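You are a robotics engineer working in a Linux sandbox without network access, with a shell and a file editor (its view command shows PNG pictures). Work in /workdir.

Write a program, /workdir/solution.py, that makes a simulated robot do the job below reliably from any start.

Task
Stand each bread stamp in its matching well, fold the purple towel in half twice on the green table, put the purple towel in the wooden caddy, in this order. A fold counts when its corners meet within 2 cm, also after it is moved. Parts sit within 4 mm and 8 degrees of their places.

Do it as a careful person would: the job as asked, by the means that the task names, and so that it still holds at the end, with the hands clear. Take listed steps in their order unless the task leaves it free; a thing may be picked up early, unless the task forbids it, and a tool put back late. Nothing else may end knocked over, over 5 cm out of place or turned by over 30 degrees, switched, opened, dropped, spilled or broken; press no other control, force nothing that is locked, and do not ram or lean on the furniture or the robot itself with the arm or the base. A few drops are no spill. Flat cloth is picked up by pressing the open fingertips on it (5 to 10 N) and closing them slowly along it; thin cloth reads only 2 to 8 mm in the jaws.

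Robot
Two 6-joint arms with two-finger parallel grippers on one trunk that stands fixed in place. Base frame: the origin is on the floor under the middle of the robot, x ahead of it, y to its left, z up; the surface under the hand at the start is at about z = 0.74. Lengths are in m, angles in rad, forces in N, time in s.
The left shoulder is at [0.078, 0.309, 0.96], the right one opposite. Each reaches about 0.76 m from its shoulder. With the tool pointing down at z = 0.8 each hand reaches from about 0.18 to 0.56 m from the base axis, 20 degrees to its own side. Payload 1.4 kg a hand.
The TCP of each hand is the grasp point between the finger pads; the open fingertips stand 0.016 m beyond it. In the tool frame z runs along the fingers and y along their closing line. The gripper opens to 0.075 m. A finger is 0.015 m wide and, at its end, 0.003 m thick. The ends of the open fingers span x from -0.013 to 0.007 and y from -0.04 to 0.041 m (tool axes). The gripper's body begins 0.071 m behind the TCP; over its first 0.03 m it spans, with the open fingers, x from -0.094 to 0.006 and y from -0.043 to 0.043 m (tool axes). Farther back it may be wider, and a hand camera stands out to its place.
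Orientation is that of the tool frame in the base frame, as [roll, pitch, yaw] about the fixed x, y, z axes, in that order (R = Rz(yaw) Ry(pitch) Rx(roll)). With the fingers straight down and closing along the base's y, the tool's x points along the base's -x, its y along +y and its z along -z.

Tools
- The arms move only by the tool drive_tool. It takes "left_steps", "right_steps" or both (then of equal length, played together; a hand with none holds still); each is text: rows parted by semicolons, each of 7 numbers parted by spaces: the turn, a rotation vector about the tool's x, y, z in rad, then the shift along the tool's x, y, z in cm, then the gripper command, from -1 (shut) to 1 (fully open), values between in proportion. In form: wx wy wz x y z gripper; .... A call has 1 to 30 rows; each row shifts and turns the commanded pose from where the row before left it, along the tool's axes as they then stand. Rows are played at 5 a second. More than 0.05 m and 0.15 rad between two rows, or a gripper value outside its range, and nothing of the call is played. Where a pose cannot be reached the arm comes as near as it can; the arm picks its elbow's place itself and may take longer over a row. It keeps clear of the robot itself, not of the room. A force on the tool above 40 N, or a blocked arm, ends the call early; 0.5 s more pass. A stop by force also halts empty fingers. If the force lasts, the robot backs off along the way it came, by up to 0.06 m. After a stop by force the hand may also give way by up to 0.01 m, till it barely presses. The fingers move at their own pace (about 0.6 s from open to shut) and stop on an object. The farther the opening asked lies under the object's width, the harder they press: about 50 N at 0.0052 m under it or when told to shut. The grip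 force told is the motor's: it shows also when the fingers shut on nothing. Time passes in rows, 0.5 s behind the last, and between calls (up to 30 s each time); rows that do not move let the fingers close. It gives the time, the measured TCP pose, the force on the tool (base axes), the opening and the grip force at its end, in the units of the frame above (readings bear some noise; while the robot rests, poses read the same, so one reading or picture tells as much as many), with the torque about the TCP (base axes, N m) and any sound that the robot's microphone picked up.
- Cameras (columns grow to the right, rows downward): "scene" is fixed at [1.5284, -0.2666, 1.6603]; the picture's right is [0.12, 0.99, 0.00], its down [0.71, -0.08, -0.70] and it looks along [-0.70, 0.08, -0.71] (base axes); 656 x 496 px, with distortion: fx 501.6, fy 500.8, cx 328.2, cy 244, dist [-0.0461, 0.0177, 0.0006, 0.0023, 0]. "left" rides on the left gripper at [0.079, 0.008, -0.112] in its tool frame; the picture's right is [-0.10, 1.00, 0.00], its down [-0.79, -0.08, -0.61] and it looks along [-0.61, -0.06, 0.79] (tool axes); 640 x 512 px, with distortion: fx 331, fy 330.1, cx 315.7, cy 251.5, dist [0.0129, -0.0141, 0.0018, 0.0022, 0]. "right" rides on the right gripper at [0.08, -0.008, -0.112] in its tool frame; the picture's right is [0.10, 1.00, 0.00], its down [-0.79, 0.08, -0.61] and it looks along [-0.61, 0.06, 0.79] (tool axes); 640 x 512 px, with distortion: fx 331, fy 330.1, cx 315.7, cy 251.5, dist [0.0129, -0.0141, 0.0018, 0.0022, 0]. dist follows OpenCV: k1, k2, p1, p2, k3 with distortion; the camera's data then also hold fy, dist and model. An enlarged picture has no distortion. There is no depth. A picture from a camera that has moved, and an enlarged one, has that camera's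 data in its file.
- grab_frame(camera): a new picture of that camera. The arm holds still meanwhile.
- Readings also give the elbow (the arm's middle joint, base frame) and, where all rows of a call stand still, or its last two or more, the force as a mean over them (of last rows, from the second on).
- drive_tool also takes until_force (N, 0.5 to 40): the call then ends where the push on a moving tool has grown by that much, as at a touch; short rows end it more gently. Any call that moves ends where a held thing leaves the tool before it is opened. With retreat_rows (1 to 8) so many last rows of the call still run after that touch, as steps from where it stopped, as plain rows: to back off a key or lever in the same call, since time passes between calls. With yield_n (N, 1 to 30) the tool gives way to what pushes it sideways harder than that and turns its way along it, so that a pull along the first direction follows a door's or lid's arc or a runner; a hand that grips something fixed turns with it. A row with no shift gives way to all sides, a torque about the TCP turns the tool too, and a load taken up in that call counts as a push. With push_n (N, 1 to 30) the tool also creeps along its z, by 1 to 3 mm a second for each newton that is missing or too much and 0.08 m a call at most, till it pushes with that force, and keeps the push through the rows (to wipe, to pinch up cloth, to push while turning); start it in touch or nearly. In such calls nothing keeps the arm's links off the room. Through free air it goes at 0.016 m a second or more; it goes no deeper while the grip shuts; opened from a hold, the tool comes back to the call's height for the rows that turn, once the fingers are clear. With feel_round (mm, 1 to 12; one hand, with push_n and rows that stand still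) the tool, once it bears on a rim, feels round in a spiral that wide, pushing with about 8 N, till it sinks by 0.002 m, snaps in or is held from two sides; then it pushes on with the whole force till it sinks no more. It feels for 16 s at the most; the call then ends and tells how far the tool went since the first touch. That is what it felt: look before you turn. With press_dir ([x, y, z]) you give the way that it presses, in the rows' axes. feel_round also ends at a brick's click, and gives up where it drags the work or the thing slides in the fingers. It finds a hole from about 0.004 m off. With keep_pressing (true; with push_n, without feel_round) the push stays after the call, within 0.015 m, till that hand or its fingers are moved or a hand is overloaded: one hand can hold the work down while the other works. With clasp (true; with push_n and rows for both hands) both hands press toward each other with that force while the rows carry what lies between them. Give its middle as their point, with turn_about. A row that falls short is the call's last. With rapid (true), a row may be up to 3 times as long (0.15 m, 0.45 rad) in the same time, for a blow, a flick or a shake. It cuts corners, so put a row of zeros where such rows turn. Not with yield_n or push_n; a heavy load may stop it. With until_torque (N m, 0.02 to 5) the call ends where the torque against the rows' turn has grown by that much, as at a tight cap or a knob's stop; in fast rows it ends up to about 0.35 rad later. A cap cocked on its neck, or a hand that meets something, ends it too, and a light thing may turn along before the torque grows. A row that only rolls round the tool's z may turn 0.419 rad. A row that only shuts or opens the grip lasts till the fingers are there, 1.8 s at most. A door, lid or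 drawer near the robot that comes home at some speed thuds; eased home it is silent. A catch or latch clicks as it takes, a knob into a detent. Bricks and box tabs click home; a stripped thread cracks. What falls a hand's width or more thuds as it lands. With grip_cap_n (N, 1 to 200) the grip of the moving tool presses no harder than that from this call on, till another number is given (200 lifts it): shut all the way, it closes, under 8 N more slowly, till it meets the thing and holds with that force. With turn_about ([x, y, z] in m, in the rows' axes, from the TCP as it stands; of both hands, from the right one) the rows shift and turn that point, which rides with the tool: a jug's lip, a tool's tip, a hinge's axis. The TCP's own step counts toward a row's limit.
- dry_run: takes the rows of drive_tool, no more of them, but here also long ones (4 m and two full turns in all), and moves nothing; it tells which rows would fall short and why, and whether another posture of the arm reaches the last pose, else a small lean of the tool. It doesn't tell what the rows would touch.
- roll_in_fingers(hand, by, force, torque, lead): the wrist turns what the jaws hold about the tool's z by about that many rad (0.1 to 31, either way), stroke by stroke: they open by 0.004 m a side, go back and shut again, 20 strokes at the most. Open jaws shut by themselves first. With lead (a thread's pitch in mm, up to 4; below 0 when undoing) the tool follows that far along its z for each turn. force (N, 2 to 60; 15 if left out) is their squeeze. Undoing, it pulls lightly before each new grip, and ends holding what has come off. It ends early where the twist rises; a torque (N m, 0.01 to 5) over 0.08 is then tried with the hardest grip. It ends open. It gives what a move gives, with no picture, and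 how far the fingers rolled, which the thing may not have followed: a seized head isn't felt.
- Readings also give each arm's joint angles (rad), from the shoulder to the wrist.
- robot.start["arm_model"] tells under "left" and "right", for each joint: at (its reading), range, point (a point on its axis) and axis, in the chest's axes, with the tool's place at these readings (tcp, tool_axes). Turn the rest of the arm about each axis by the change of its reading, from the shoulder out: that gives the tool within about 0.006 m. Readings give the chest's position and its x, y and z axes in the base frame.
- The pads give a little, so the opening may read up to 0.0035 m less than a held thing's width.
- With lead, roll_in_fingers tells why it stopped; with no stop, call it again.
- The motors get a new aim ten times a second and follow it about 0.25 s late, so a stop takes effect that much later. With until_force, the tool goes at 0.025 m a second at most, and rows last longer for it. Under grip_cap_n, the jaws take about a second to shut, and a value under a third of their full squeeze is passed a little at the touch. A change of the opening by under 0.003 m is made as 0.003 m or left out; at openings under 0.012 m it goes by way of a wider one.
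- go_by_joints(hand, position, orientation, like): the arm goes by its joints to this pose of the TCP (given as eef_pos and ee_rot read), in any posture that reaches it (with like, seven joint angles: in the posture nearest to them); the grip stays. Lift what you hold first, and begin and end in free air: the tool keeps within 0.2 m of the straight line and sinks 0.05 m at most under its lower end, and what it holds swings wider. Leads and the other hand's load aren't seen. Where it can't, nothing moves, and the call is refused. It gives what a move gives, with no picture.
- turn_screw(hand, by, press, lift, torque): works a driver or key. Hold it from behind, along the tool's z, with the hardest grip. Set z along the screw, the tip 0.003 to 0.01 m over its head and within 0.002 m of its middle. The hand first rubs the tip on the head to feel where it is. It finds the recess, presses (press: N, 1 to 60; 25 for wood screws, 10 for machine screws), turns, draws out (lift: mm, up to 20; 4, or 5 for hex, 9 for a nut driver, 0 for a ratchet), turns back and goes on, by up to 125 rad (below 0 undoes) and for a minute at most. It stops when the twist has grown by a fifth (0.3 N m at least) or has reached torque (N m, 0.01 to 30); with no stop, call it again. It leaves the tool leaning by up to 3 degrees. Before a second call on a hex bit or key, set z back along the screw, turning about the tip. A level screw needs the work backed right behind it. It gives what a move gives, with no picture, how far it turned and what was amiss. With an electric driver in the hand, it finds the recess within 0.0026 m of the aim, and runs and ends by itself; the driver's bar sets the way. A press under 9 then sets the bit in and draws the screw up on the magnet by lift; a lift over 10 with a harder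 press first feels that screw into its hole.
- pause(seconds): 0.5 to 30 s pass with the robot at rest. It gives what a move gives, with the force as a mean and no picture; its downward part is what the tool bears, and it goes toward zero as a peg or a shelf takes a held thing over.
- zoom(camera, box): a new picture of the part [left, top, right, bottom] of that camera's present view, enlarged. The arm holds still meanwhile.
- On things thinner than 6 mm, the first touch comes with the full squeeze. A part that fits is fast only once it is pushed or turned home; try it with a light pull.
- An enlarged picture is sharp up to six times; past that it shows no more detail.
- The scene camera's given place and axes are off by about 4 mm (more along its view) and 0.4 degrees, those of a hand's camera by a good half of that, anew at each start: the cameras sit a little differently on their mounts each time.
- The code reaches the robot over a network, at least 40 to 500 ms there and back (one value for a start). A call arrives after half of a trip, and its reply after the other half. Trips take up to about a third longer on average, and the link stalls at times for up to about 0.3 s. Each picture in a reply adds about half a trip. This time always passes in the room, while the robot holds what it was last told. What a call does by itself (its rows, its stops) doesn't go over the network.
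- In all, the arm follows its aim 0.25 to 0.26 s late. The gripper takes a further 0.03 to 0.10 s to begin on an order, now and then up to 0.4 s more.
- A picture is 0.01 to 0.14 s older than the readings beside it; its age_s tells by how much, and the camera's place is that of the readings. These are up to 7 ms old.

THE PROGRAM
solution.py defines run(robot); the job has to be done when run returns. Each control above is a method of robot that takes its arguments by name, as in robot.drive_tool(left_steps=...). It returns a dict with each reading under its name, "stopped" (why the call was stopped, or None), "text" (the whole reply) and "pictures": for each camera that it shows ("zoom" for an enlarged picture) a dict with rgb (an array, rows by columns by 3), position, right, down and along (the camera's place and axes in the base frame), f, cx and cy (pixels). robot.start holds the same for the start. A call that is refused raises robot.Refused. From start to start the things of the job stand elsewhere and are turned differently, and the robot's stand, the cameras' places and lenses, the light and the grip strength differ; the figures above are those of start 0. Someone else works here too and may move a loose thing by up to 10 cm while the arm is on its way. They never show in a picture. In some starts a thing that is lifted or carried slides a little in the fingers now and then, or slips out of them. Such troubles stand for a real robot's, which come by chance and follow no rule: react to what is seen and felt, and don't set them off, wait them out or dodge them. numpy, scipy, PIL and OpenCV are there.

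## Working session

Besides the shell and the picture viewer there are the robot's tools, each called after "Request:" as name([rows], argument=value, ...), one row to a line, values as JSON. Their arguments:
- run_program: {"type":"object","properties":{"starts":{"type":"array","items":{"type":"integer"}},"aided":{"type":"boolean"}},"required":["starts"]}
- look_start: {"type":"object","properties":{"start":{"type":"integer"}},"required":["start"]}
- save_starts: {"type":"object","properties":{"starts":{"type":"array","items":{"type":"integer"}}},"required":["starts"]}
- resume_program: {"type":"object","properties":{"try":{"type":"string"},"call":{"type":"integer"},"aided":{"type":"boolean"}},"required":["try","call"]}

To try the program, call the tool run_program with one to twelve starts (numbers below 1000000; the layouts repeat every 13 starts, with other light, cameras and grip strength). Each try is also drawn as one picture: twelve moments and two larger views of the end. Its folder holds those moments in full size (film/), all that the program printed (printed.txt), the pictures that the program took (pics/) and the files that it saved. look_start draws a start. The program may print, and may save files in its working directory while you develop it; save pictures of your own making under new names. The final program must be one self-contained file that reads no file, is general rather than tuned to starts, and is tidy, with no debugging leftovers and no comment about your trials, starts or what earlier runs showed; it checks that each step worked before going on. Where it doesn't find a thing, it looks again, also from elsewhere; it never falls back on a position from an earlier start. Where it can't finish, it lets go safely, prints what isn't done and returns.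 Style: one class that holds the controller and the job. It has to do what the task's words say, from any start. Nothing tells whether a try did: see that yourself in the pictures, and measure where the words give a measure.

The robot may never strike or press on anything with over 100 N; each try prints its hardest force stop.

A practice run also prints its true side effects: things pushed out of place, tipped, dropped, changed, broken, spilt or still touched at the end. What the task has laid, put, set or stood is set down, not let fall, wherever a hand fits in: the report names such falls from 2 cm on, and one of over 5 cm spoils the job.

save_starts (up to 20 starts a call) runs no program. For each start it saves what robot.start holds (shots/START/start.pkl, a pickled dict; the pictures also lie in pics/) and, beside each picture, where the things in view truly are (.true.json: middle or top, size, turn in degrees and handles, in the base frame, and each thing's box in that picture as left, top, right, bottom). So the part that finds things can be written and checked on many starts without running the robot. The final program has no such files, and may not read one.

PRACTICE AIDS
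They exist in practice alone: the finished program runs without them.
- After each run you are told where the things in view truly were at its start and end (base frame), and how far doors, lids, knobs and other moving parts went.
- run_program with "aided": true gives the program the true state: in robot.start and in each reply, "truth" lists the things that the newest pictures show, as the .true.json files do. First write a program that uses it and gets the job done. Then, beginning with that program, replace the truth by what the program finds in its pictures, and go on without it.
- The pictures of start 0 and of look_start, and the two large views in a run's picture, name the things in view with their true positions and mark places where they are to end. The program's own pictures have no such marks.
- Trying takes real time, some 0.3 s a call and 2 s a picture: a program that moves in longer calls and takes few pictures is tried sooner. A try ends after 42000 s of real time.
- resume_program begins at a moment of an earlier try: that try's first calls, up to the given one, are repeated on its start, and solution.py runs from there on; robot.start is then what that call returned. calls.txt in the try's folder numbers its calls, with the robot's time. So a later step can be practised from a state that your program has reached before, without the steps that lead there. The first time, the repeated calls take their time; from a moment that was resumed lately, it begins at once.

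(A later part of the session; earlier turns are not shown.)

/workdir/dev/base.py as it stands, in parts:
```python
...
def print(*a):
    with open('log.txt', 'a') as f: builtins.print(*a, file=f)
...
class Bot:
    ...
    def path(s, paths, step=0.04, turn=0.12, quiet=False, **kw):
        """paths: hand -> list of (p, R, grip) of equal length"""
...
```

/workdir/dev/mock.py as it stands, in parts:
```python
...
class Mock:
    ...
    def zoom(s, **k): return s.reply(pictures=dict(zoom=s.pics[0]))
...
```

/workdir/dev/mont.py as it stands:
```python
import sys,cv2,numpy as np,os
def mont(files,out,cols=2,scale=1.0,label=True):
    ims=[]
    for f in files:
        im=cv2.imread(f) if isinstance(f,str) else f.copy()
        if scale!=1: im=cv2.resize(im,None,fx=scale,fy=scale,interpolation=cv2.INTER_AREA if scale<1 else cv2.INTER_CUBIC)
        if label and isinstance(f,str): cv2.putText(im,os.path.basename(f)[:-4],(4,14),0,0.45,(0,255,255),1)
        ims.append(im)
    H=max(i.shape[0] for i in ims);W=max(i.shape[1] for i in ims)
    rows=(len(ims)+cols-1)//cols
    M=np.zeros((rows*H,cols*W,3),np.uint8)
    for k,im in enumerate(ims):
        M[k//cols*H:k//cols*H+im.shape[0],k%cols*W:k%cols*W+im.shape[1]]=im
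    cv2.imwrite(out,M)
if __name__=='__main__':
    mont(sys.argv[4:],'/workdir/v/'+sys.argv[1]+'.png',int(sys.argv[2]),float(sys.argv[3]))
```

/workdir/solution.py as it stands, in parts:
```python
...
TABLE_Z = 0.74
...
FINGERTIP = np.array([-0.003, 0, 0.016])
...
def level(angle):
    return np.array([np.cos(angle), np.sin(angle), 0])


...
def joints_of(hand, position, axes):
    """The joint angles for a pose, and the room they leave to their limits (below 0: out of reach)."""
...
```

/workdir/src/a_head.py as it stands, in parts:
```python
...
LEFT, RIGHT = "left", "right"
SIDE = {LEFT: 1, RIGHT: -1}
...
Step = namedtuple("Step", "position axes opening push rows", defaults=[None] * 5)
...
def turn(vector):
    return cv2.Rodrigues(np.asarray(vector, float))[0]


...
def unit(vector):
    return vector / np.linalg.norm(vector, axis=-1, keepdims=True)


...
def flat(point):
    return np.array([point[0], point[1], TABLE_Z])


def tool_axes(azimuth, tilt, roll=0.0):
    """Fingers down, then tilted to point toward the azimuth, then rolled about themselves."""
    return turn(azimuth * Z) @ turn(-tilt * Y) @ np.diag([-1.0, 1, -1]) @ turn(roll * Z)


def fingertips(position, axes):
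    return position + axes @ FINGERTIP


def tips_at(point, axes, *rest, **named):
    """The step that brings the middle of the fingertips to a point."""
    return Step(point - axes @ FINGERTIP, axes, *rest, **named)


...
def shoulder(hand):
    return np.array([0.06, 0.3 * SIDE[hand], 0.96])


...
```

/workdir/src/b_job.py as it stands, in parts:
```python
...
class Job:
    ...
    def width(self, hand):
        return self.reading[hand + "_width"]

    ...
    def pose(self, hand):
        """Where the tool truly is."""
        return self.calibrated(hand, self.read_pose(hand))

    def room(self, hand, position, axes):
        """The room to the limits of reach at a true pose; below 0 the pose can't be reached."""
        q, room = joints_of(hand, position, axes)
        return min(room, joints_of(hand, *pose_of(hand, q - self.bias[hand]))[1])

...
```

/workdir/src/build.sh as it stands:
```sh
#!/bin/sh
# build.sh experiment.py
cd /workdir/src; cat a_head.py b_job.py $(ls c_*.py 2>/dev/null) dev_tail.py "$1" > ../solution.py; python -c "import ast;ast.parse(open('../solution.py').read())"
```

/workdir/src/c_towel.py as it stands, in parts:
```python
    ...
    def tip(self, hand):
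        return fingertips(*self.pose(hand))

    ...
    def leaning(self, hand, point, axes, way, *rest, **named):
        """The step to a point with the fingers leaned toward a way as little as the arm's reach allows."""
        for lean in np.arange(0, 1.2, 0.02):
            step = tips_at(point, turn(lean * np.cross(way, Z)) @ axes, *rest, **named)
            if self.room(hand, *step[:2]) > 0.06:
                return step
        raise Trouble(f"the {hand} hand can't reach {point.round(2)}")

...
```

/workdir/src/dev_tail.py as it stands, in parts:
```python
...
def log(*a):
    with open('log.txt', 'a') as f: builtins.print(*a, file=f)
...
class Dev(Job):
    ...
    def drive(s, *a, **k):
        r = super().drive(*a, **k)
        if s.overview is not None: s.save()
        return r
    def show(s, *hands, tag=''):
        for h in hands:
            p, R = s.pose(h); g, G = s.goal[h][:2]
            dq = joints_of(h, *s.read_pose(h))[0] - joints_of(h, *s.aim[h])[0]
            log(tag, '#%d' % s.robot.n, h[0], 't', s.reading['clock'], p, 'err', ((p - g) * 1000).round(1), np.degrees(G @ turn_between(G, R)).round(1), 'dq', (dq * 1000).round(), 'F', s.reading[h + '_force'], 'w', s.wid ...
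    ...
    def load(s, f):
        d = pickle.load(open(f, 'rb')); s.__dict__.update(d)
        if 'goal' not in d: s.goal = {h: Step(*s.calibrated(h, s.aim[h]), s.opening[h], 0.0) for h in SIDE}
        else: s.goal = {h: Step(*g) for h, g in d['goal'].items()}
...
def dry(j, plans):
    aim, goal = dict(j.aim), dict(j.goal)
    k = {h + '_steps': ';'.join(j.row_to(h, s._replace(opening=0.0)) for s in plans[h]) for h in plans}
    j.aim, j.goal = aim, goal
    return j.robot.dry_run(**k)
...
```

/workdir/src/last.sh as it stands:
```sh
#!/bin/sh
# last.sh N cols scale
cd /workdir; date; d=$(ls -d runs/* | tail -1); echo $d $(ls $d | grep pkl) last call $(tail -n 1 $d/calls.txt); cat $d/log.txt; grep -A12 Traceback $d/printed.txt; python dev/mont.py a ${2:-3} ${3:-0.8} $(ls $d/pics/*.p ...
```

View /workdir/v/a.png

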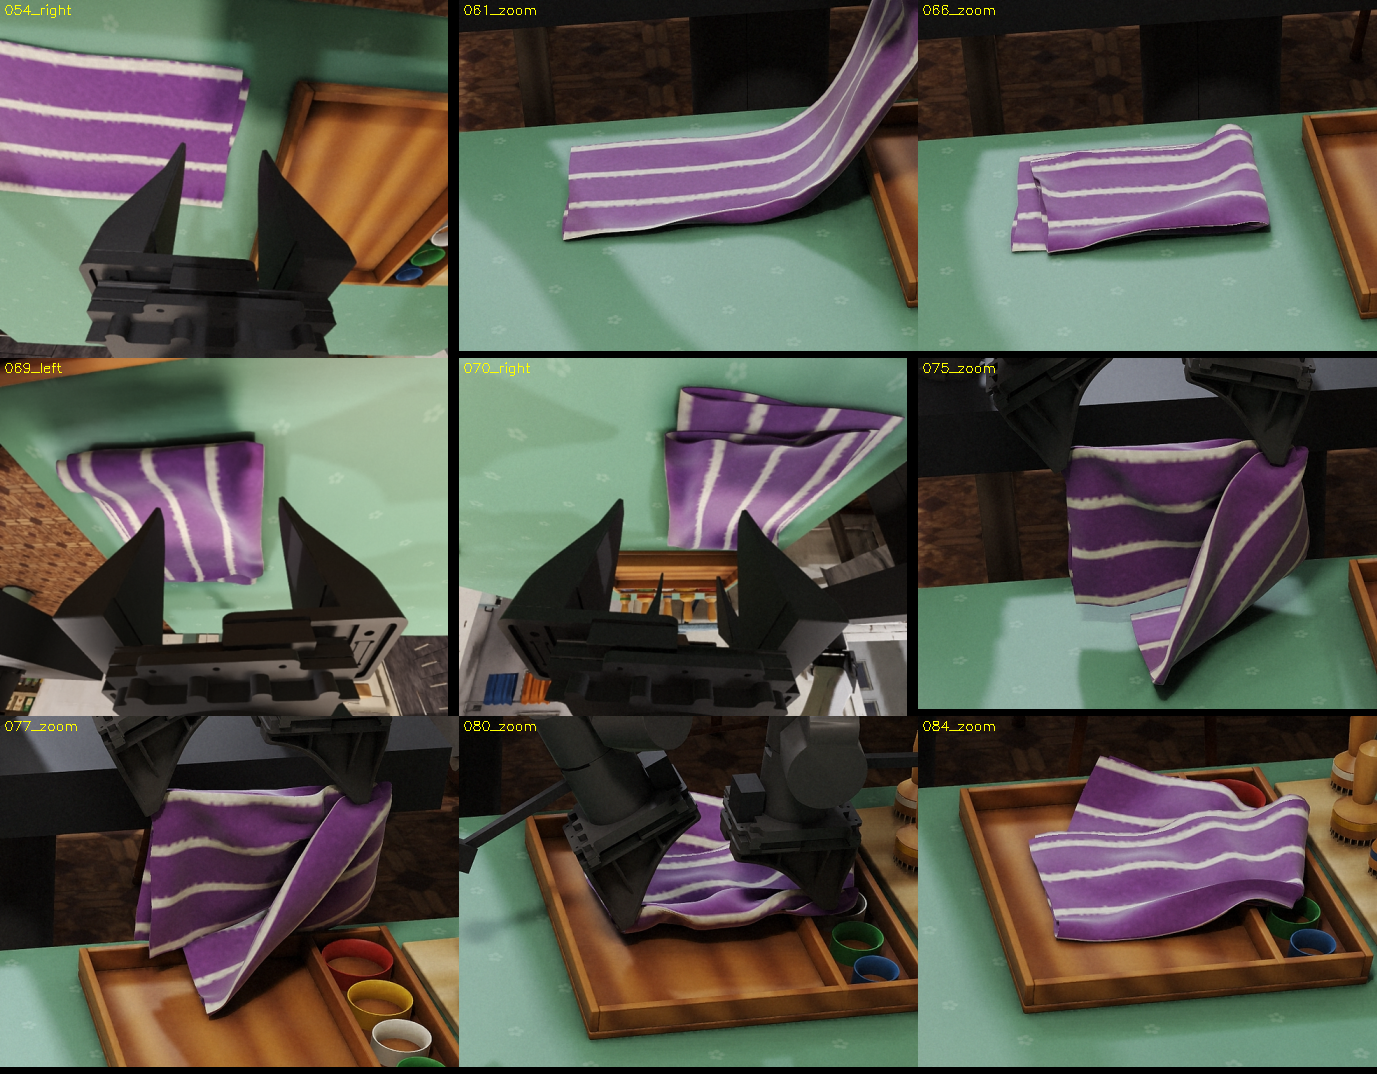

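```bash
cd /workdir/src; cat > e36.py <<'E'
def run(robot):
    j = Dev(robot); j.load('/workdir/runs/046_start4/013_state.pkl'); t0 = time.time()
    edge = {LEFT: flat([0.4854, -0.04]), RIGHT: flat([0.4874, -0.2065])}
    base = {LEFT: tool_axes(-np.pi / 2, 0.55), RIGHT: tool_axes(np.pi / 2, 0.4)}
    s, lead, rise, most = 0.046, 0.012, 0.0065, 0.3; g0 = s + lead
    def st(h, g, z=-0.002, **k):
        a = min(most, np.arcsin(min(1, rise / max(g, 1e-3)))); R = turn(a * Y) @ base[h]
        way = R[:, 1] * np.sign(R[:, 1] @ -X); outer = edge[h] + (-lead + g0 - g) * -X
        return tips_at(outer + z * Z + g / 2 * way, R, g, **k)
    def look():
        for h in SIDE: j.robot.zoom(camera=h, box=[170, 110, 470, 350])
        j.show(*SIDE)
    log([j.room(LEFT, *st(LEFT, g)[:2]) for g in (g0, 0.03, 0.02, 0.01)])
    j.drive({h: [st(h, g0, 0.02), st(h, g0, 0.008), st(h, g0, push=8, rows=3)] + [st(h, g) for g in (0.05, 0.042, 0.034)] for h in SIDE}); look()
    j.drive({h: [st(h, g) for g in (0.028, 0.022, 0.018)] for h in SIDE}); look()
    j.drive({h: [st(h, 0.012), Step(opening=0.0), Step(rows=2)] for h in SIDE}); j.show(*SIDE)
    weak = [h for h in edge if j.reading[h + '_grip_force'] < 15]
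    if weak: log('weak', weak); j.drive({h: [Step(opening=0.008), Step(opening=0.0), Step(rows=2)] for h in weak})
    T = {h: flat(fingertips(*st(h, 0.012)[:2])) for h in SIDE}
    j.drive({h: [tips_at(T[h] + 0.02 * Z, st(h, 0.01).axes, push=0, rows=2), tips_at(T[h] + 0.08 * Z - 0.02 * X, st(h, 0.01).axes)] for h in SIDE}, pace=0.03); look()
    j.peek([0.42, -0.13, 0.78], 'lift', 0.35)
    log('real', time.time() - t0)
E
./build.sh e36.py; cd ..; python dev/mock.py runs/046_start4/013_state.pkl runs/042_start4/pics/072_zoom 2>&1 | grep -v TEXT | tail -5; grep "^5[0-4]" runs/046_start4/calls.txt
```

```text
[np.float64(0.4097937657316175), np.float64(0.3103566577040673), np.float64(0.18402005472529182), np.float64(0.23133079404797807)]
    widths 0.004 0.004
real 0.13991665840148926
mock time 6.6000000000000005
50 107.2 s zoom
51 111.7 s drive_tool
52 111.8 s grab_frame
53 112.2 s grab_frame
54 114.3 s drive_tool
```

Request:
resume_program(try="046_start4", call=53, aided=true)

```text
start 4: the program ran to its end; ended at 128 s after 12 calls; force stops 0; side effects: bc towel is still touched; picture: runs/047_start4/film.png
truly, at the start (base frame, m): wooden caddy middle [0.47, 0.19, 0.755], turned 90.0 degrees; smallest bread stamp middle [0.479, 0.393, 0.796], turned 92.0 degrees; small bread stamp middle [0.612, 0.427, 0.796], turned 101.0 degrees; medium bread stamp middle [0.342, 0.416, 0.796], turned -164.0 degrees; large bread stamp middle [0.418, 0.391, 0.796], turned 92.0 degrees; largest bread stamp middle [0.546, 0.395, 0.796], turned 92.0 degrees; purple towel middle [0.457, -0.304, 0.741], its own corners [[0.643, -0.087, 0.741], [0.329, -0.055, 0.742], [0.278, -0.513, 0.741], [0.593, -0.546, 0.74]], 100% lying open; green table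 top [0.67, 0.07, 0.74], turned 90.0 degrees; wooden caddy top [0.47, 0.154, 0.748], turned 90.0 degrees; stamp board middle [0.482, 0.393, 0.745], turned 92.0 degrees
truly, at the end (base frame, m): wooden caddy middle [0.47, 0.19, 0.755], turned 90.0 degrees; smallest bread stamp middle [0.479, 0.393, 0.796], turned 92.0 degrees; small bread stamp middle [0.612, 0.427, 0.796], turned 101.0 degrees; medium bread stamp middle [0.342, 0.416, 0.796], turned -164.0 degrees; large bread stamp middle [0.418, 0.391, 0.796], turned 92.0 degrees; largest bread stamp middle [0.546, 0.395, 0.796], turned 92.0 degrees; purple towel middle [0.392, -0.107, 0.771], its own corners [[0.351, -0.22, 0.746], [0.327, -0.207, 0.744], [0.324, -0.214, 0.743], [0.322, -0.21, 0.741]], 22% lying open; green table top [0.67, 0.07, 0.74], turned 90.0 degrees; wooden caddy top [0.47, 0.154, 0.748], turned 90.0 degrees; stamp board middle [0.482, 0.393, 0.745], turned 92.0 degrees
```

```bash
cd /workdir; src/last.sh 7 3 0.7
```

```text
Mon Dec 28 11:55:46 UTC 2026
runs/047_start4 001_state.pkl 004_state.pkl 007_state.pkl 008_state.pkl 009_state.pkl last call 65 128.1 s zoom
[np.float64(0.4097937657316175), np.float64(0.3103566577040673), np.float64(0.18402005472529182), np.float64(0.23133079404797807)]
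 #3 l t 115.4 [ 0.4708 -0.0285  0.759 ] err [11.8  0.6  5.9] [ 0.2 -2.7  0.2] dq [ -4. -57. -40. -26. -26.  -1.] F [-1.3, 1.3, 9.3] w 0.034 0.1
 #3 r t 115.4 [ 0.4753 -0.2188  0.7542] err [14.  -3.3 -0.4] [-1.2 -3.1  0.6] dq [ -0. -37. -30.  -5.  -1.  -1.] F [-1.4, -0.5, 6.5] w 0.0337 0.2
 #6 l t 117.0 [ 0.4759 -0.0288  0.7583] err [23.5  0.3  6.1] [-0.3 -5.7  0.3] dq [-10. -65. -29. -54. -15.  -2.] F [3.5, -0.7, 9.7] w 0.0164 1.9
 #6 r t 117.0 [ 0.4786 -0.2182  0.754 ] err [23.8 -2.7  0.4] [-1.2 -5.4  0.8] dq [  0. -41. -37. -10.   4.   2.] F [-1.0, -0.1, 8.0] w 0.0176 0.1
 #7 l t 123.7 [ 0.4686 -0.0324  0.7587] err [19.4 -3.3  7.4] [-1.1 -4.3 -0.1] dq [ -7. -51. -57. -26. -41.  -4.] F [1.3, -0.1, 9.2] w 0.0044 9.3
 #7 r t 123.7 [ 0.4756 -0.2173  0.7529] err [23.9 -1.8  0.1] [-0.7 -5.3  0.9] dq [ -1. -38. -41.  -6.  -4.  -2.] F [2.2, 0.3, 7.7] w 0.0028 7.2
weak ['left', 'right']
 #11 l t 127.5 [ 0.4337 -0.0295  0.8303] err [ 4.5 -0.5 -1.2] [-0.5 -0.4 -0.1] dq [ -5.  12. -18.  -1.  -4.  -7.] F [2.6, -1.4, -0.6] w 0.003 57.2
 #11 r t 127.5 [ 0.4361 -0.2157  0.8311] err [ 4.5 -0.2 -1.9] [-0.2 -0.6  0.1] dq [ -0.  10. -13.  -7.   5.  -0.] F [1.2, 0.3, -0.7] w 0.0022 41.6
TOWEL lift #12 [[0.351, -0.22, 0.746], [0.327, -0.207, 0.744], [0.324, -0.214, 0.743], [0.322, -0.21, 0.741]] d01,02,03,12,13,23 [27. 28. 31.  8.  7.  5.] top 0.844 open 0.22
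    widths 0.003 0.0022
real 225.83117198944092
```

View /workdir/v/a.png

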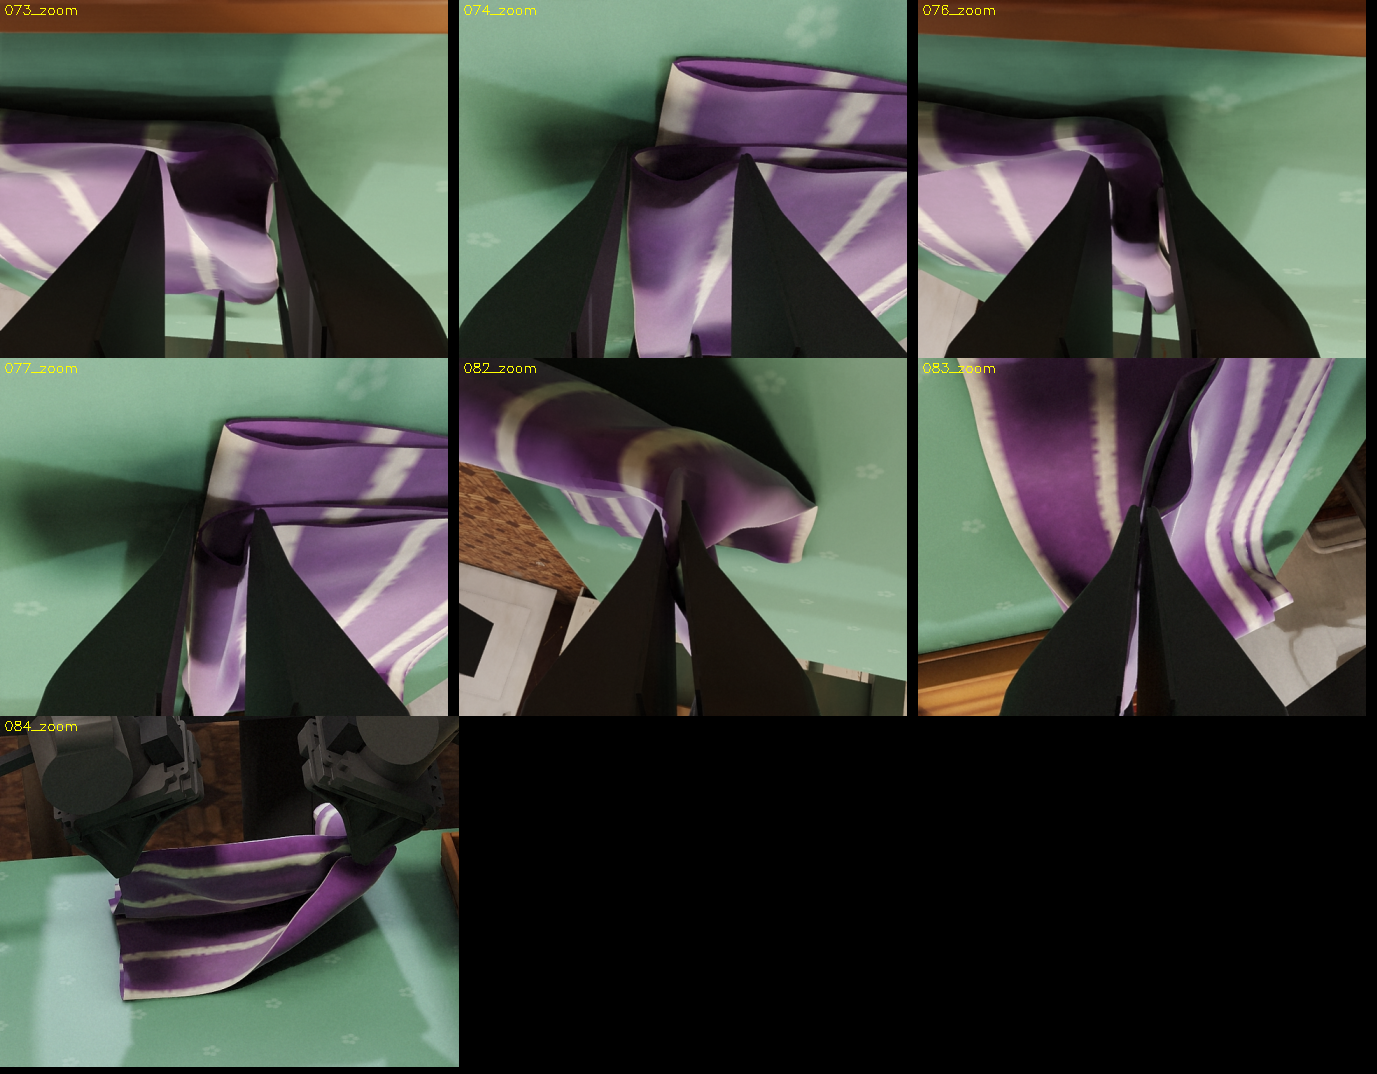

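```bash
cd /workdir/src; cat > e37.py <<'E'
def run(robot):
    j = Dev(robot); j.load('/workdir/runs/046_start4/013_state.pkl'); t0 = time.time()
    edge = {LEFT: flat([0.4854, -0.04]), RIGHT: flat([0.4874, -0.2])}
    base = {LEFT: tool_axes(-np.pi / 2, 0.55), RIGHT: tool_axes(np.pi / 2, 0.4)}
    g0 = 0.048; lag = 0.01
    def st(h, out, g, a, z=-0.002, **k):
        R = turn(a * Y) @ base[h]; way = R[:, 1] * np.sign(R[:, 1] @ -X)
        return tips_at(edge[h] + out * X + z * Z + g / 2 * way, R, g, **k)
    def tips():
        for h in SIDE:
            p, R = j.pose(h); way = R[:, 1] * np.sign(R[:, 1] @ -X); m = fingertips(p, R) - edge[h]
            log(h[0], '#', j.robot.n, 'outer', ((m - j.width(h) / 2 * way) * 1000).round(1), 'inner', ((m + j.width(h) / 2 * way) * 1000).round(1), j.width(h), j.reading[h + '_force'], j.reading[h + '_grip_force'])
    def look():
        for h in SIDE: j.robot.zoom(camera=h, box=[170, 110, 470, 350])
        tips()
    log([j.room(LEFT, *st(LEFT, 0.015, g0, 0.25)[:2])])
    j.drive({h: [st(h, 0.015, g0, 0.25, 0.02), st(h, 0.015, g0, 0.25, 0.007), st(h, 0.015, g0, 0.25, push=4, rows=2), st(h, -lag, g0, 0.25, rows=3)] for h in SIDE}); tips()
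    j.drive({h: [st(h, g - g0 - lag, g, a, rows=2) for g, a in ((0.036, 0.24), (0.024, 0.3))] for h in SIDE}); look()
    j.drive({h: [st(h, g - g0 - lag, g, a, rows=2) for g, a in ((0.012, 0.3),)] + [Step(opening=0.0), Step(rows=2)] for h in SIDE}); tips()
    weak = [h for h in edge if j.reading[h + '_grip_force'] < 15]
    if weak: log('weak', weak); j.drive({h: [Step(opening=0.008), Step(opening=0.0), Step(rows=2)] for h in weak})
    T = {h: flat(j.tip(h)) for h in SIDE}; A = {h: j.goal[h].axes for h in SIDE}
    j.drive({h: [tips_at(T[h] + 0.02 * Z, A[h], push=0, rows=2), tips_at(T[h] + 0.08 * Z - 0.02 * X, A[h])] for h in SIDE}, pace=0.03); look()
    j.peek([0.42, -0.13, 0.78], 'lift', 0.35)
    log('real', time.time() - t0)
E
./build.sh e37.py; cd ..; python dev/mock.py runs/046_start4/013_state.pkl runs/042_start4/pics/072_zoom 2>&1 | grep -v TEXT | tail -15
```

```text
[np.float64(0.043248970338144455)]
l # 1 outer [-15.4   9.8 -19.6] inner [-61.8   9.2  -7. ] 0.048 [0, 0, 0] 50
r # 1 outer [-11.5  -3.1 -12.6] inner [-58.   -3.2  -0.7] 0.048 [0, 0, 0] 50
l # 4 outer [-38.2   9.3 -18.9] inner [-61.1   9.  -11.6] 0.024 [0, 0, 0] 50
r # 4 outer [-34.   -2.9 -12.5] inner [-57.   -3.   -5.5] 0.024 [0, 0, 0] 50
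l # 5 outer [-54.1   9.3 -17.4] inner [-57.9   9.2 -16.2] 0.004 [0, 0, 0] 50
r # 5 outer [-49.8  -3.  -11.1] inner [-53.6  -3.   -9.9] 0.004 [0, 0, 0] 50
l # 8 outer [-74.1   9.3  79.4] inner [-77.9   9.3  80.6] 0.004 [0, 0, 0] 50
r # 8 outer [-69.8  -3.   79.4] inner [-73.6  -3.   80.6] 0.004 [0, 0, 0] 50
    widths 0.004 0.004
real 0.14062213897705078
mock time 6.6
```

Request:
resume_program(try="046_start4", call=53, aided=true)

```text
start 4: the program ran to its end; ended at 125 s after 9 calls; force stops 0; side effects: bc towel is still touched; picture: runs/048_start4/film.png
truly, at the start (base frame, m): wooden caddy middle [0.47, 0.19, 0.755], turned 90.0 degrees; smallest bread stamp middle [0.479, 0.393, 0.796], turned 92.0 degrees; small bread stamp middle [0.612, 0.427, 0.796], turned 101.0 degrees; medium bread stamp middle [0.342, 0.416, 0.796], turned -164.0 degrees; large bread stamp middle [0.418, 0.391, 0.796], turned 92.0 degrees; largest bread stamp middle [0.546, 0.395, 0.796], turned 92.0 degrees; purple towel middle [0.457, -0.304, 0.741], its own corners [[0.643, -0.087, 0.741], [0.329, -0.055, 0.742], [0.278, -0.513, 0.741], [0.593, -0.546, 0.74]], 100% lying open; green table top [0.67, 0.07, 0.74], turned 90.0 degrees; wooden caddy top [0.47, 0.154, 0.748], turned 90.0 degrees; stamp board middle [0.482, 0.393, 0.745], turned 92.0 degrees
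truly, at the end (base frame, m): wooden caddy middle [0.47, 0.19, 0.755], turned 90.0 degrees; smallest bread stamp middle [0.479, 0.393, 0.796], turned 92.0 degrees; small bread stamp middle [0.612, 0.427, 0.796], turned 101.0 degrees; medium bread stamp middle [0.342, 0.416, 0.796], turned -164.0 degrees; large bread stamp middle [0.418, 0.391, 0.796], turned 92.0 degrees; largest bread stamp middle [0.546, 0.395, 0.796], turned 92.0 degrees; purple towel middle [0.391, -0.119, 0.769], its own corners [[0.345, -0.226, 0.746], [0.33, -0.22, 0.744], [0.319, -0.23, 0.743], [0.317, -0.226, 0.741]], 21% lying open; green table top [0.67, 0.07, 0.74], turned 90.0 degrees; wooden caddy top [0.47, 0.154, 0.748], turned 90.0 degrees; stamp board middle [0.482, 0.393, 0.745], turned 92.0 degrees
```

```bash
cd /workdir; src/last.sh 5 3 0.7
```

```text
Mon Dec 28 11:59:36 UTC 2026
runs/048_start4 001_state.pkl 002_state.pkl 005_state.pkl 006_state.pkl last call 62 125.3 s zoom
[np.float64(0.043248970338144455)]
l # 1 outer [10.2 -0.7  5.6] inner [-36.6  -0.6  14. ] 0.0476 [-1.6, 2.3, 6.6] 0.2
r # 1 outer [15.4 -0.5 -0.5] inner [-32.   -0.8   7.5] 0.0481 [6.2, -0.6, 2.9] 0.5
l # 4 outer [-5.8  0.5  5.9] inner [-29.5   0.4  10.6] 0.0242 [6.7, -1.3, 3.1] 0.4
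r # 4 outer [-12.5  -0.9  -0.4] inner [-33.7  -1.1   4.2] 0.0217 [-2.5, -0.5, 0.9] 0.4
l # 5 outer [-32.4  -7.6  13.9] inner [-37.   -7.6  15. ] 0.0047 [3.2, -0.7, 7.0] 17.6
r # 5 outer [-34.   -0.    8.2] inner [-37.7  -0.1   9.2] 0.0038 [1.2, -0.1, 7.1] 15.8
l # 8 outer [-50.8  -7.8  77.1] inner [-54.8  -7.8  78.4] 0.0042 [-6.5, 3.7, -0.3] 15.8
r # 8 outer [-51.6  -0.4  77.1] inner [-54.5  -0.4  77.9] 0.003 [1.7, 0.2, 0.3] 11.3
TOWEL lift #9 [[0.345, -0.226, 0.746], [0.33, -0.22, 0.744], [0.319, -0.23, 0.743], [0.317, -0.226, 0.741]] d01,02,03,12,13,23 [16. 26. 28. 15. 15.  5.] top 0.833 open 0.21
    widths 0.0042 0.003
real 104.44317841529846
```

View /workdir/v/a.png

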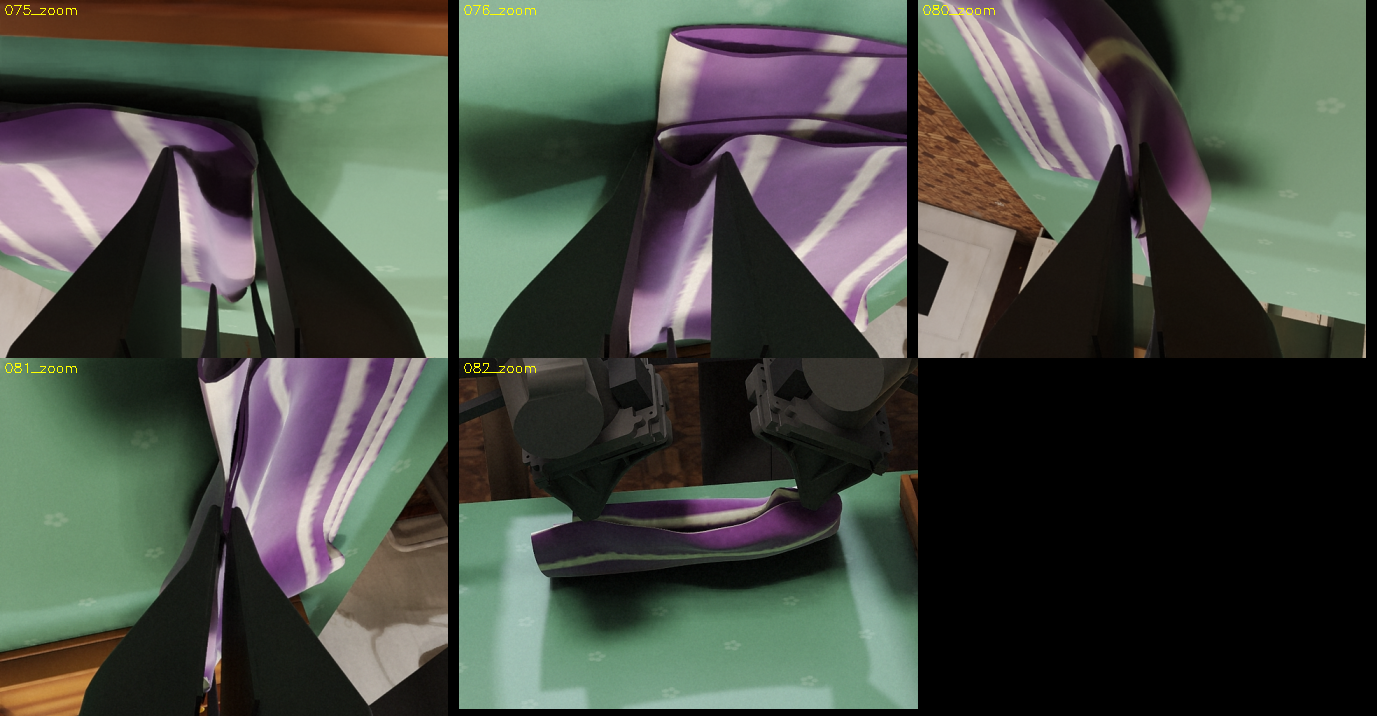

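```bash
cd /workdir/src; cat > e38.py <<'E'
def run(robot):
    j = Dev(robot); j.load('/workdir/runs/046_start4/013_state.pkl'); t0 = time.time()
    edge = {LEFT: flat([0.4854, -0.04]), RIGHT: flat([0.4874, -0.2])}
    base = {LEFT: tool_axes(-np.pi / 2, 0.35), RIGHT: tool_axes(np.pi / 2, 0.4)}
    g0 = 0.072; lead = 0.006
    def st(h, g, rise, z=-0.002, **k):
        R = turn(min(0.12, rise / g) * Y) @ base[h]; way = R[:, 1] * np.sign(R[:, 1] @ -X)
        return tips_at(edge[h] + (lead + g - g0) * X + z * Z + g / 2 * way, R, g, **k)
    def tips():
        for h in SIDE:
            p, R = j.pose(h); way = R[:, 1] * np.sign(R[:, 1] @ -X); m = fingertips(p, R) - edge[h]
            log(h[0], '#', j.robot.n, 'outer', ((m - j.width(h) / 2 * way) * 1000).round(1), 'inner', ((m + j.width(h) / 2 * way) * 1000).round(1), j.width(h), j.reading[h + '_force'], j.reading[h + '_grip_force'])
    def look():
        for h in SIDE: j.robot.zoom(camera=h, box=[170, 110, 470, 350])
        tips()
    r = 0.003
    j.drive({h: [st(h, g0, r, 0.02), st(h, g0, r, 0.008), st(h, g0, r, push=7, rows=3)] for h in SIDE}); tips()
    j.drive({h: [st(h, g, r, rows=2) for g in (0.06, 0.048)] for h in SIDE}); tips()
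    j.drive({h: [st(h, g, r, rows=2) for g in (0.038, 0.028)] for h in SIDE}); look()
    j.drive({h: [st(h, 0.012, r, rows=3), Step(opening=0.0), Step(rows=2)] for h in SIDE}); tips()
    weak = [h for h in edge if j.reading[h + '_grip_force'] < 20]
    if weak: log('weak', weak); j.drive({h: [Step(opening=0.008), Step(opening=0.0), Step(rows=2)] for h in weak})
    T = {h: flat(j.tip(h)) for h in SIDE}; A = {h: j.goal[h].axes for h in SIDE}
    j.drive({h: [tips_at(T[h] + 0.02 * Z, A[h], push=0, rows=2), tips_at(T[h] + 0.07 * Z - 0.02 * X, A[h])] for h in SIDE}, pace=0.03); look()
    j.peek([0.42, -0.13, 0.78], 'lift', 0.35)
    log('real', time.time() - t0)
E
./build.sh e38.py; cd ..; python dev/mock.py runs/046_start4/013_state.pkl runs/042_start4/pics/072_zoom 2>&1 | grep -v TEXT | tail -3
```

```text
    widths 0.004 0.004
real 0.16998052597045898
mock time 7.3
```

Request:
resume_program(try="046_start4", call=53, aided=true)

```text
start 4: the program ran to its end; ended at 128 s after 11 calls; force stops 0; side effects: bc towel is still touched; picture: runs/049_start4/film.png
truly, at the start (base frame, m): wooden caddy middle [0.47, 0.19, 0.755], turned 90.0 degrees; smallest bread stamp middle [0.479, 0.393, 0.796], turned 92.0 degrees; small bread stamp middle [0.612, 0.427, 0.796], turned 101.0 degrees; medium bread stamp middle [0.342, 0.416, 0.796], turned -164.0 degrees; large bread stamp middle [0.418, 0.391, 0.796], turned 92.0 degrees; largest bread stamp middle [0.546, 0.395, 0.796], turned 92.0 degrees; purple towel middle [0.457, -0.304, 0.741], its own corners [[0.643, -0.087, 0.741], [0.329, -0.055, 0.742], [0.278, -0.513, 0.741], [0.593, -0.546, 0.74]], 100% lying open; green table top [0.67, 0.07, 0.74], turned 90.0 degrees;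 wooden caddy top [0.47, 0.154, 0.748], turned 90.0 degrees; stamp board middle [0.482, 0.393, 0.745], turned 92.0 degrees
truly, at the end (base frame, m): wooden caddy middle [0.47, 0.19, 0.755], turned 90.0 degrees; smallest bread stamp middle [0.479, 0.393, 0.796], turned 92.0 degrees; small bread stamp middle [0.612, 0.427, 0.796], turned 101.0 degrees; medium bread stamp middle [0.342, 0.416, 0.796], turned -164.0 degrees; large bread stamp middle [0.418, 0.391, 0.796], turned 92.0 degrees; largest bread stamp middle [0.546, 0.395, 0.796], turned 92.0 degrees; purple towel middle [0.399, -0.12, 0.786], its own corners [[0.38, -0.232, 0.75], [0.361, -0.224, 0.744], [0.35, -0.232, 0.742], [0.348, -0.226, 0.741]], 15% lying open; green table top [0.67, 0.07, 0.74], turned 90.0 degrees; wooden caddy top [0.47, 0.154, 0.748], turned 90.0 degrees; stamp board middle [0.482, 0.393, 0.745], turned 92.0 degrees
```

```bash
cd /workdir; src/last.sh 5 3 0.7
```

```text
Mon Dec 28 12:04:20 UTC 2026
runs/049_start4 001_state.pkl 002_state.pkl 003_state.pkl 006_state.pkl 007_state.pkl 008_state.pkl last call 64 128.1 s zoom
l # 1 outer [3.5 0.  3. ] inner [-68.1  -0.3   6.3] 0.0716 [4.4, -3.3, 8.3] 0.0
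r # 1 outer [ 2.6 -0.5 -1.8] inner [-69.1  -0.6   2.1] 0.0718 [1.1, -0.4, 8.3] 0.1
l # 2 outer [-15.   -0.9   3.1] inner [-62.1  -1.2   5.8] 0.0472 [-0.7, 0.8, 7.6] 0.3
r # 2 outer [-15.4   0.1  -0.7] inner [-62.4   0.3   1.8] 0.047 [-2.7, -0.6, 8.2] 0.0
l # 5 outer [-31.8  -2.    3.5] inner [-59.2  -2.1   6. ] 0.0275 [-3.2, 2.5, 8.6] 2.1
r # 5 outer [-31.5   0.2  -0.2] inner [-58.8   0.3   2. ] 0.0274 [-1.0, -0.8, 6.6] 0.7
l # 6 outer [-46.6  -8.3   6.8] inner [-52.8  -8.3   7.3] 0.0062 [1.0, -1.2, 7.1] 14.6
r # 6 outer [-44.3   0.9   1.3] inner [-52.3   0.9   1.9] 0.008 [2.8, -0.1, 6.9] 26.9
weak ['left']
l # 10 outer [-66.4 -12.3  68.7] inner [-70.8 -12.3  69.2] 0.0044 [7.2, -5.2, 0.1] 57.1
r # 10 outer [-61.9   2.9  70.2] inner [-69.2   2.8  71. ] 0.0074 [3.7, 0.6, -1.4] 23.9
TOWEL lift #11 [[0.38, -0.232, 0.75], [0.361, -0.224, 0.744], [0.35, -0.232, 0.742], [0.348, -0.226, 0.741]] d01,02,03,12,13,23 [21. 31. 34. 14. 13.  6.] top 0.846 open 0.15
    widths 0.0044 0.0074
real 154.28081703186035
```

View /workdir/v/a.png

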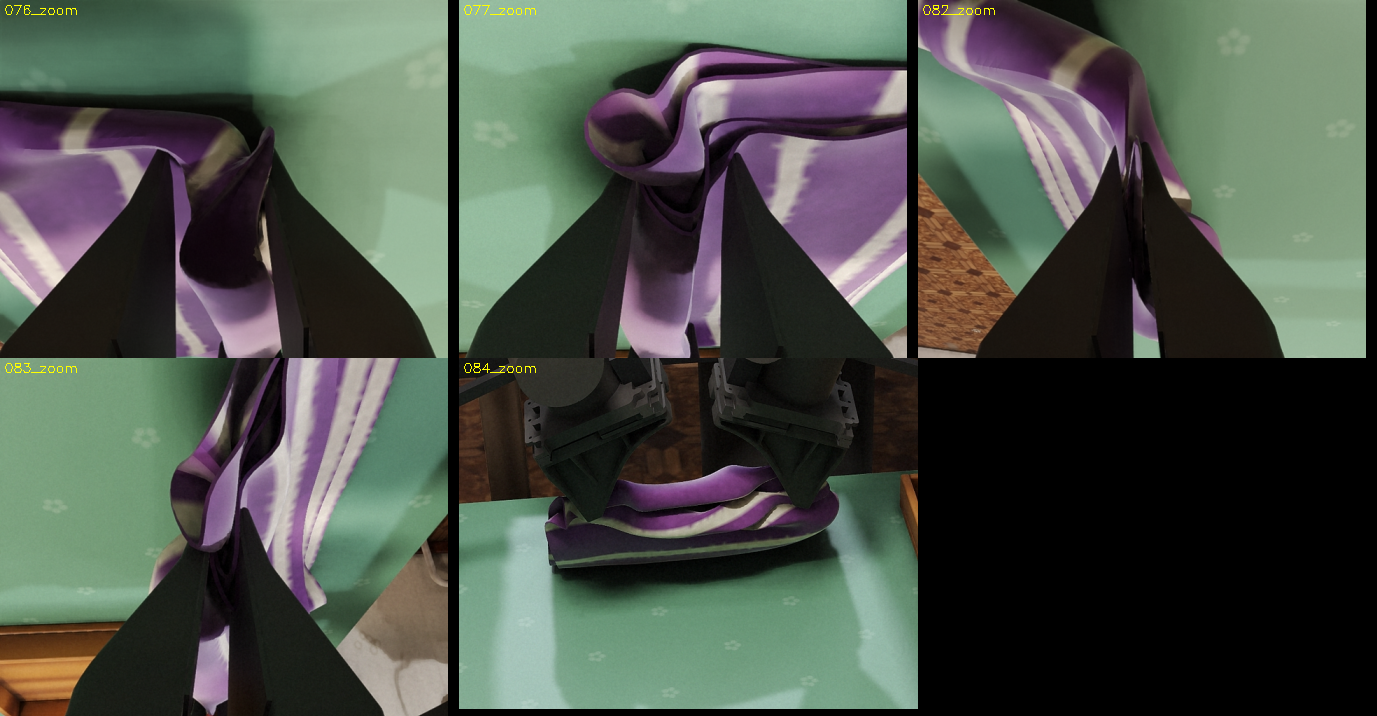

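```bash
cd /workdir; cat > dev/r8.py <<'E'
import sys; sys.path.insert(0,'/workdir')
from solution import *
def room(h,p,R): return joints_of(h,p-R@FINGERTIP,R)[1]
def best(h,p,az,u,t0):
    c=[]
    for t in np.arange(-0.5,0.9,0.05):
        for l in np.arange(-0.1,1.0,0.05):
            R=turn(l*u)@tool_axes(az,t)
            if room(h,p,R)>0.05: c.append((2*abs(t-t0)+abs(l),t,l))
    return np.round(min(c)[1:],2) if c else None
span=0.155
for cx,cy in ((0.476,0.097),(0.47,0.14),(0.47,0.19),(0.52,0.19),(0.52,0.24)):
    near=cx-0.2; xe=near+0.185; yl=cy-0.2-0.025
    print('caddy',cx,cy)
    for az in (60,70,80,90):
        r=[]
        for t in np.arange(0.3,-0.7,-0.05):
            R=turn(0.04*level(np.radians(az)))@tool_axes(np.radians(az),t)
            if min(room(LEFT,flat([xe-0.03,yl])+z*Z,R) for z in (0,0.05))>0.05: r.append(round(t,2))
        print('  left az',az,'tilts',r[:1],r[-1:])
    for name,m,th in (('up',[xe-0.09,yl-span/2,0.14],0),('mid',[cx-0.05,cy-0.17,0.15],-45),('wall',[cx-0.015,cy-0.12,0.15],-90),('over',[cx-0.015,cy+0.045,0.14],-90),('down',[cx-0.015,cy-0.06,0.025],-90),('out',[cx-0.015,cy-0.1,0.025],-90)):
        u=level(np.radians(90+th)); m=np.array(m)+TABLE_Z*Z
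        print('  ',name,'L',best(LEFT,m+span/2*u,np.radians(75+th*0.9),u,0),'R',best(RIGHT,m-span/2*u,np.radians(90+th),u,0.6))
E
python dev/r8.py
```

```text
caddy 0.476 0.097
  left az 60 tilts [] []
  left az 70 tilts [np.float64(-0.35)] [np.float64(-0.65)]
  left az 80 tilts [] []
  left az 90 tilts [] []
   up L None R [0.6 0. ]
   mid L [ 0.25 -0.1 ] R [0.6 0. ]
   wall L [ 0.45 -0.1 ] R [0.6 0. ]
   over L [0.2 0. ] R [0.6 0. ]
   down L [0.25 0.  ] R [0.6 0. ]
   out L [ 0.3  -0.05] R [0.6 0. ]
caddy 0.47 0.14
  left az 60 tilts [np.float64(-0.15)] [np.float64(-0.65)]
  left az 70 tilts [np.float64(0.0)] [np.float64(-0.65)]
  left az 80 tilts [] []
  left az 90 tilts [] []
   up L [-0.25  0.3 ] R [0.6 0. ]
   mid L [-0.  -0.1] R [0.6 0. ]
   wall L [0.4 0. ] R [0.6 0. ]
   over L [ 0.1  -0.05] R [0.6 0.1]
   down L [ 0.1 -0.1] R [0.6 0. ]
   out L [ 0.2  -0.05] R [0.6 0. ]
caddy 0.47 0.19
  left az 60 tilts [np.float64(0.3)] [np.float64(-0.65)]
  left az 70 tilts [np.float64(0.25)] [np.float64(-0.65)]
  left az 80 tilts [np.float64(-0.25)] [np.float64(-0.65)]
  left az 90 tilts [] []
   up L [-0.   0.2] R [0.6 0. ]
   mid L [-0.   -0.05] R [0.6 0. ]
   wall L [ 0.25 -0.1 ] R [0.6 0. ]
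   over L [0.1 0. ] R [0.6 0.3]
   down L [ 0.05 -0.05] R [0.6 0. ]
   out L [ 0.1  -0.05] R [0.6 0. ]
caddy 0.52 0.19
  left az 60 tilts [] []
  left az 70 tilts [np.float64(-0.15)] [np.float64(-0.65)]
  left az 80 tilts [np.float64(-0.05)] [np.float64(-0.65)]
  left az 90 tilts [] []
   up L [-0.  0.] R [0.6 0. ]
   mid L [ 0.15 -0.1 ] R [0.6 0. ]
   wall L [ 0.45 -0.05] R [0.6 0. ]
   over L [0.3 0. ] R [0.6 0.4]
   down L [0.25 0.  ] R [0.6 0. ]
   out L [ 0.3  -0.05] R [0.6 0. ]
caddy 0.52 0.24
  left az 60 tilts [np.float64(0.3)] [np.float64(-0.6)]
  left az 70 tilts [np.float64(0.25)] [np.float64(-0.65)]
  left az 80 tilts [np.float64(0.2)] [np.float64(-0.65)]
  left az 90 tilts [np.float64(-0.4)] [np.float64(-0.65)]
   up L [-0.  0.] R [0.6 0. ]
   mid L [ 0.05 -0.1 ] R [0.6 0. ]
   wall L [0.4 0. ] R [0.6 0. ]
   over L [ 0.25 -0.05] R [0.6  0.65]
   down L [0.2 0. ] R [0.6 0.1]
   out L [0.25 0.  ] R [0.6 0. ]
```

```bash
cd /workdir/src; cat > e39.py <<'E'
def run(robot):
    j = Dev(robot); j.load('/workdir/runs/046_start4/011_state.pkl'); t0 = time.time()
    for (cx, cy), tr, span in product(((0.476, 0.097), (0.47, 0.19), (0.52, 0.19), (0.52, 0.24)), (0.6, 0.75), (0.15,)):
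        xe = cx - 0.2 + 0.185; yl = cy - 0.225
        path = [([xe - 0.03, yl - span / 2, 0.14], 0), ([xe - 0.03, yl - span / 2, 0.0], 0), ([xe - 0.09, yl - span / 2 + 0.02, 0.13], -10), ([cx - 0.09, cy - 0.14, 0.145], -45), ([cx - 0.04, cy - 0.04, 0.145], -75),
                ([cx - 0.005, cy + 0.045, 0.13], -90), ([cx - 0.005, cy - 0.02, 0.07], -90), ([cx - 0.005, cy - 0.06, 0.025], -90), ([cx - 0.005, cy - 0.1, 0.025], -90)]
        plans = {h: [] for h in SIDE}
        for k, (m, th) in enumerate(path):
            u = level(np.radians(90 + th)); m = np.array(m) + TABLE_Z * Z
            p = m + span / 2 * u; az = np.radians((60 if k == 0 else 68) + th * 0.85)
            try: plans[LEFT].append(j.leaning(LEFT, p, tool_axes(az, 0), -level(az) if k < 2 else unit(flat(p) - flat(shoulder(LEFT))), push=0))
            except Trouble as e: log(k, e); continue
            plans[RIGHT].append(j.leaning(RIGHT, m - span / 2 * u, tool_axes(np.radians(90 + th), tr), Y, push=0))
        log(cx, cy, tr, [round(np.arccos(-s.axes[2, 2]), 2) for s in plans[LEFT]])
        try: log(dry(j, plans)['text'][:700])
        except robot.Refused as e: log('refused', e)
E
./build.sh e39.py
```

```text
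(no output)
```

Request:
resume_program(try="046_start4", call=49, aided=true)

```text
start 4: the program ran to its end; ended at 108 s after 8 calls; force stops 0; side effects: none; picture: runs/050_start4/film.png
truly, at the start (base frame, m): wooden caddy middle [0.47, 0.19, 0.755], turned 90.0 degrees; smallest bread stamp middle [0.479, 0.393, 0.796], turned 92.0 degrees; small bread stamp middle [0.612, 0.427, 0.796], turned 101.0 degrees; medium bread stamp middle [0.342, 0.416, 0.796], turned -164.0 degrees; large bread stamp middle [0.418, 0.391, 0.796], turned 92.0 degrees; largest bread stamp middle [0.546, 0.395, 0.796], turned 92.0 degrees; purple towel middle [0.457, -0.304, 0.741], its own corners [[0.643, -0.087, 0.741], [0.329, -0.055, 0.742], [0.278, -0.513, 0.741], [0.593, -0.546, 0.74]], 100% lying open; green table top [0.67, 0.07, 0.74], turned 90.0 degrees; wooden caddy top [0.47, 0.154, 0.748], turned 90.0 degrees; stamp board middle [0.482, 0.393, 0.745], turned 92.0 degrees
truly, at the end (base frame, m): wooden caddy middle [0.47, 0.19, 0.755], turned 90.0 degrees; smallest bread stamp middle [0.479, 0.393, 0.796], turned 92.0 degrees; small bread stamp middle [0.612, 0.427, 0.796], turned 101.0 degrees; medium bread stamp middle [0.342, 0.416, 0.796], turned -164.0 degrees; large bread stamp middle [0.418, 0.391, 0.796], turned 92.0 degrees; largest bread stamp middle [0.546, 0.395, 0.796], turned 92.0 degrees; purple towel middle [0.401, -0.119, 0.745], its own corners [[0.339, -0.223, 0.746], [0.331, -0.223, 0.744], [0.321, -0.233, 0.743], [0.319, -0.229, 0.741]], 29% lying open; green table top [0.67, 0.07, 0.74], turned 90.0 degrees; wooden caddy top [0.47, 0.154, 0.748], turned 90.0 degrees; stamp board middle [0.482, 0.393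, 0.745], turned 92.0 degrees
```

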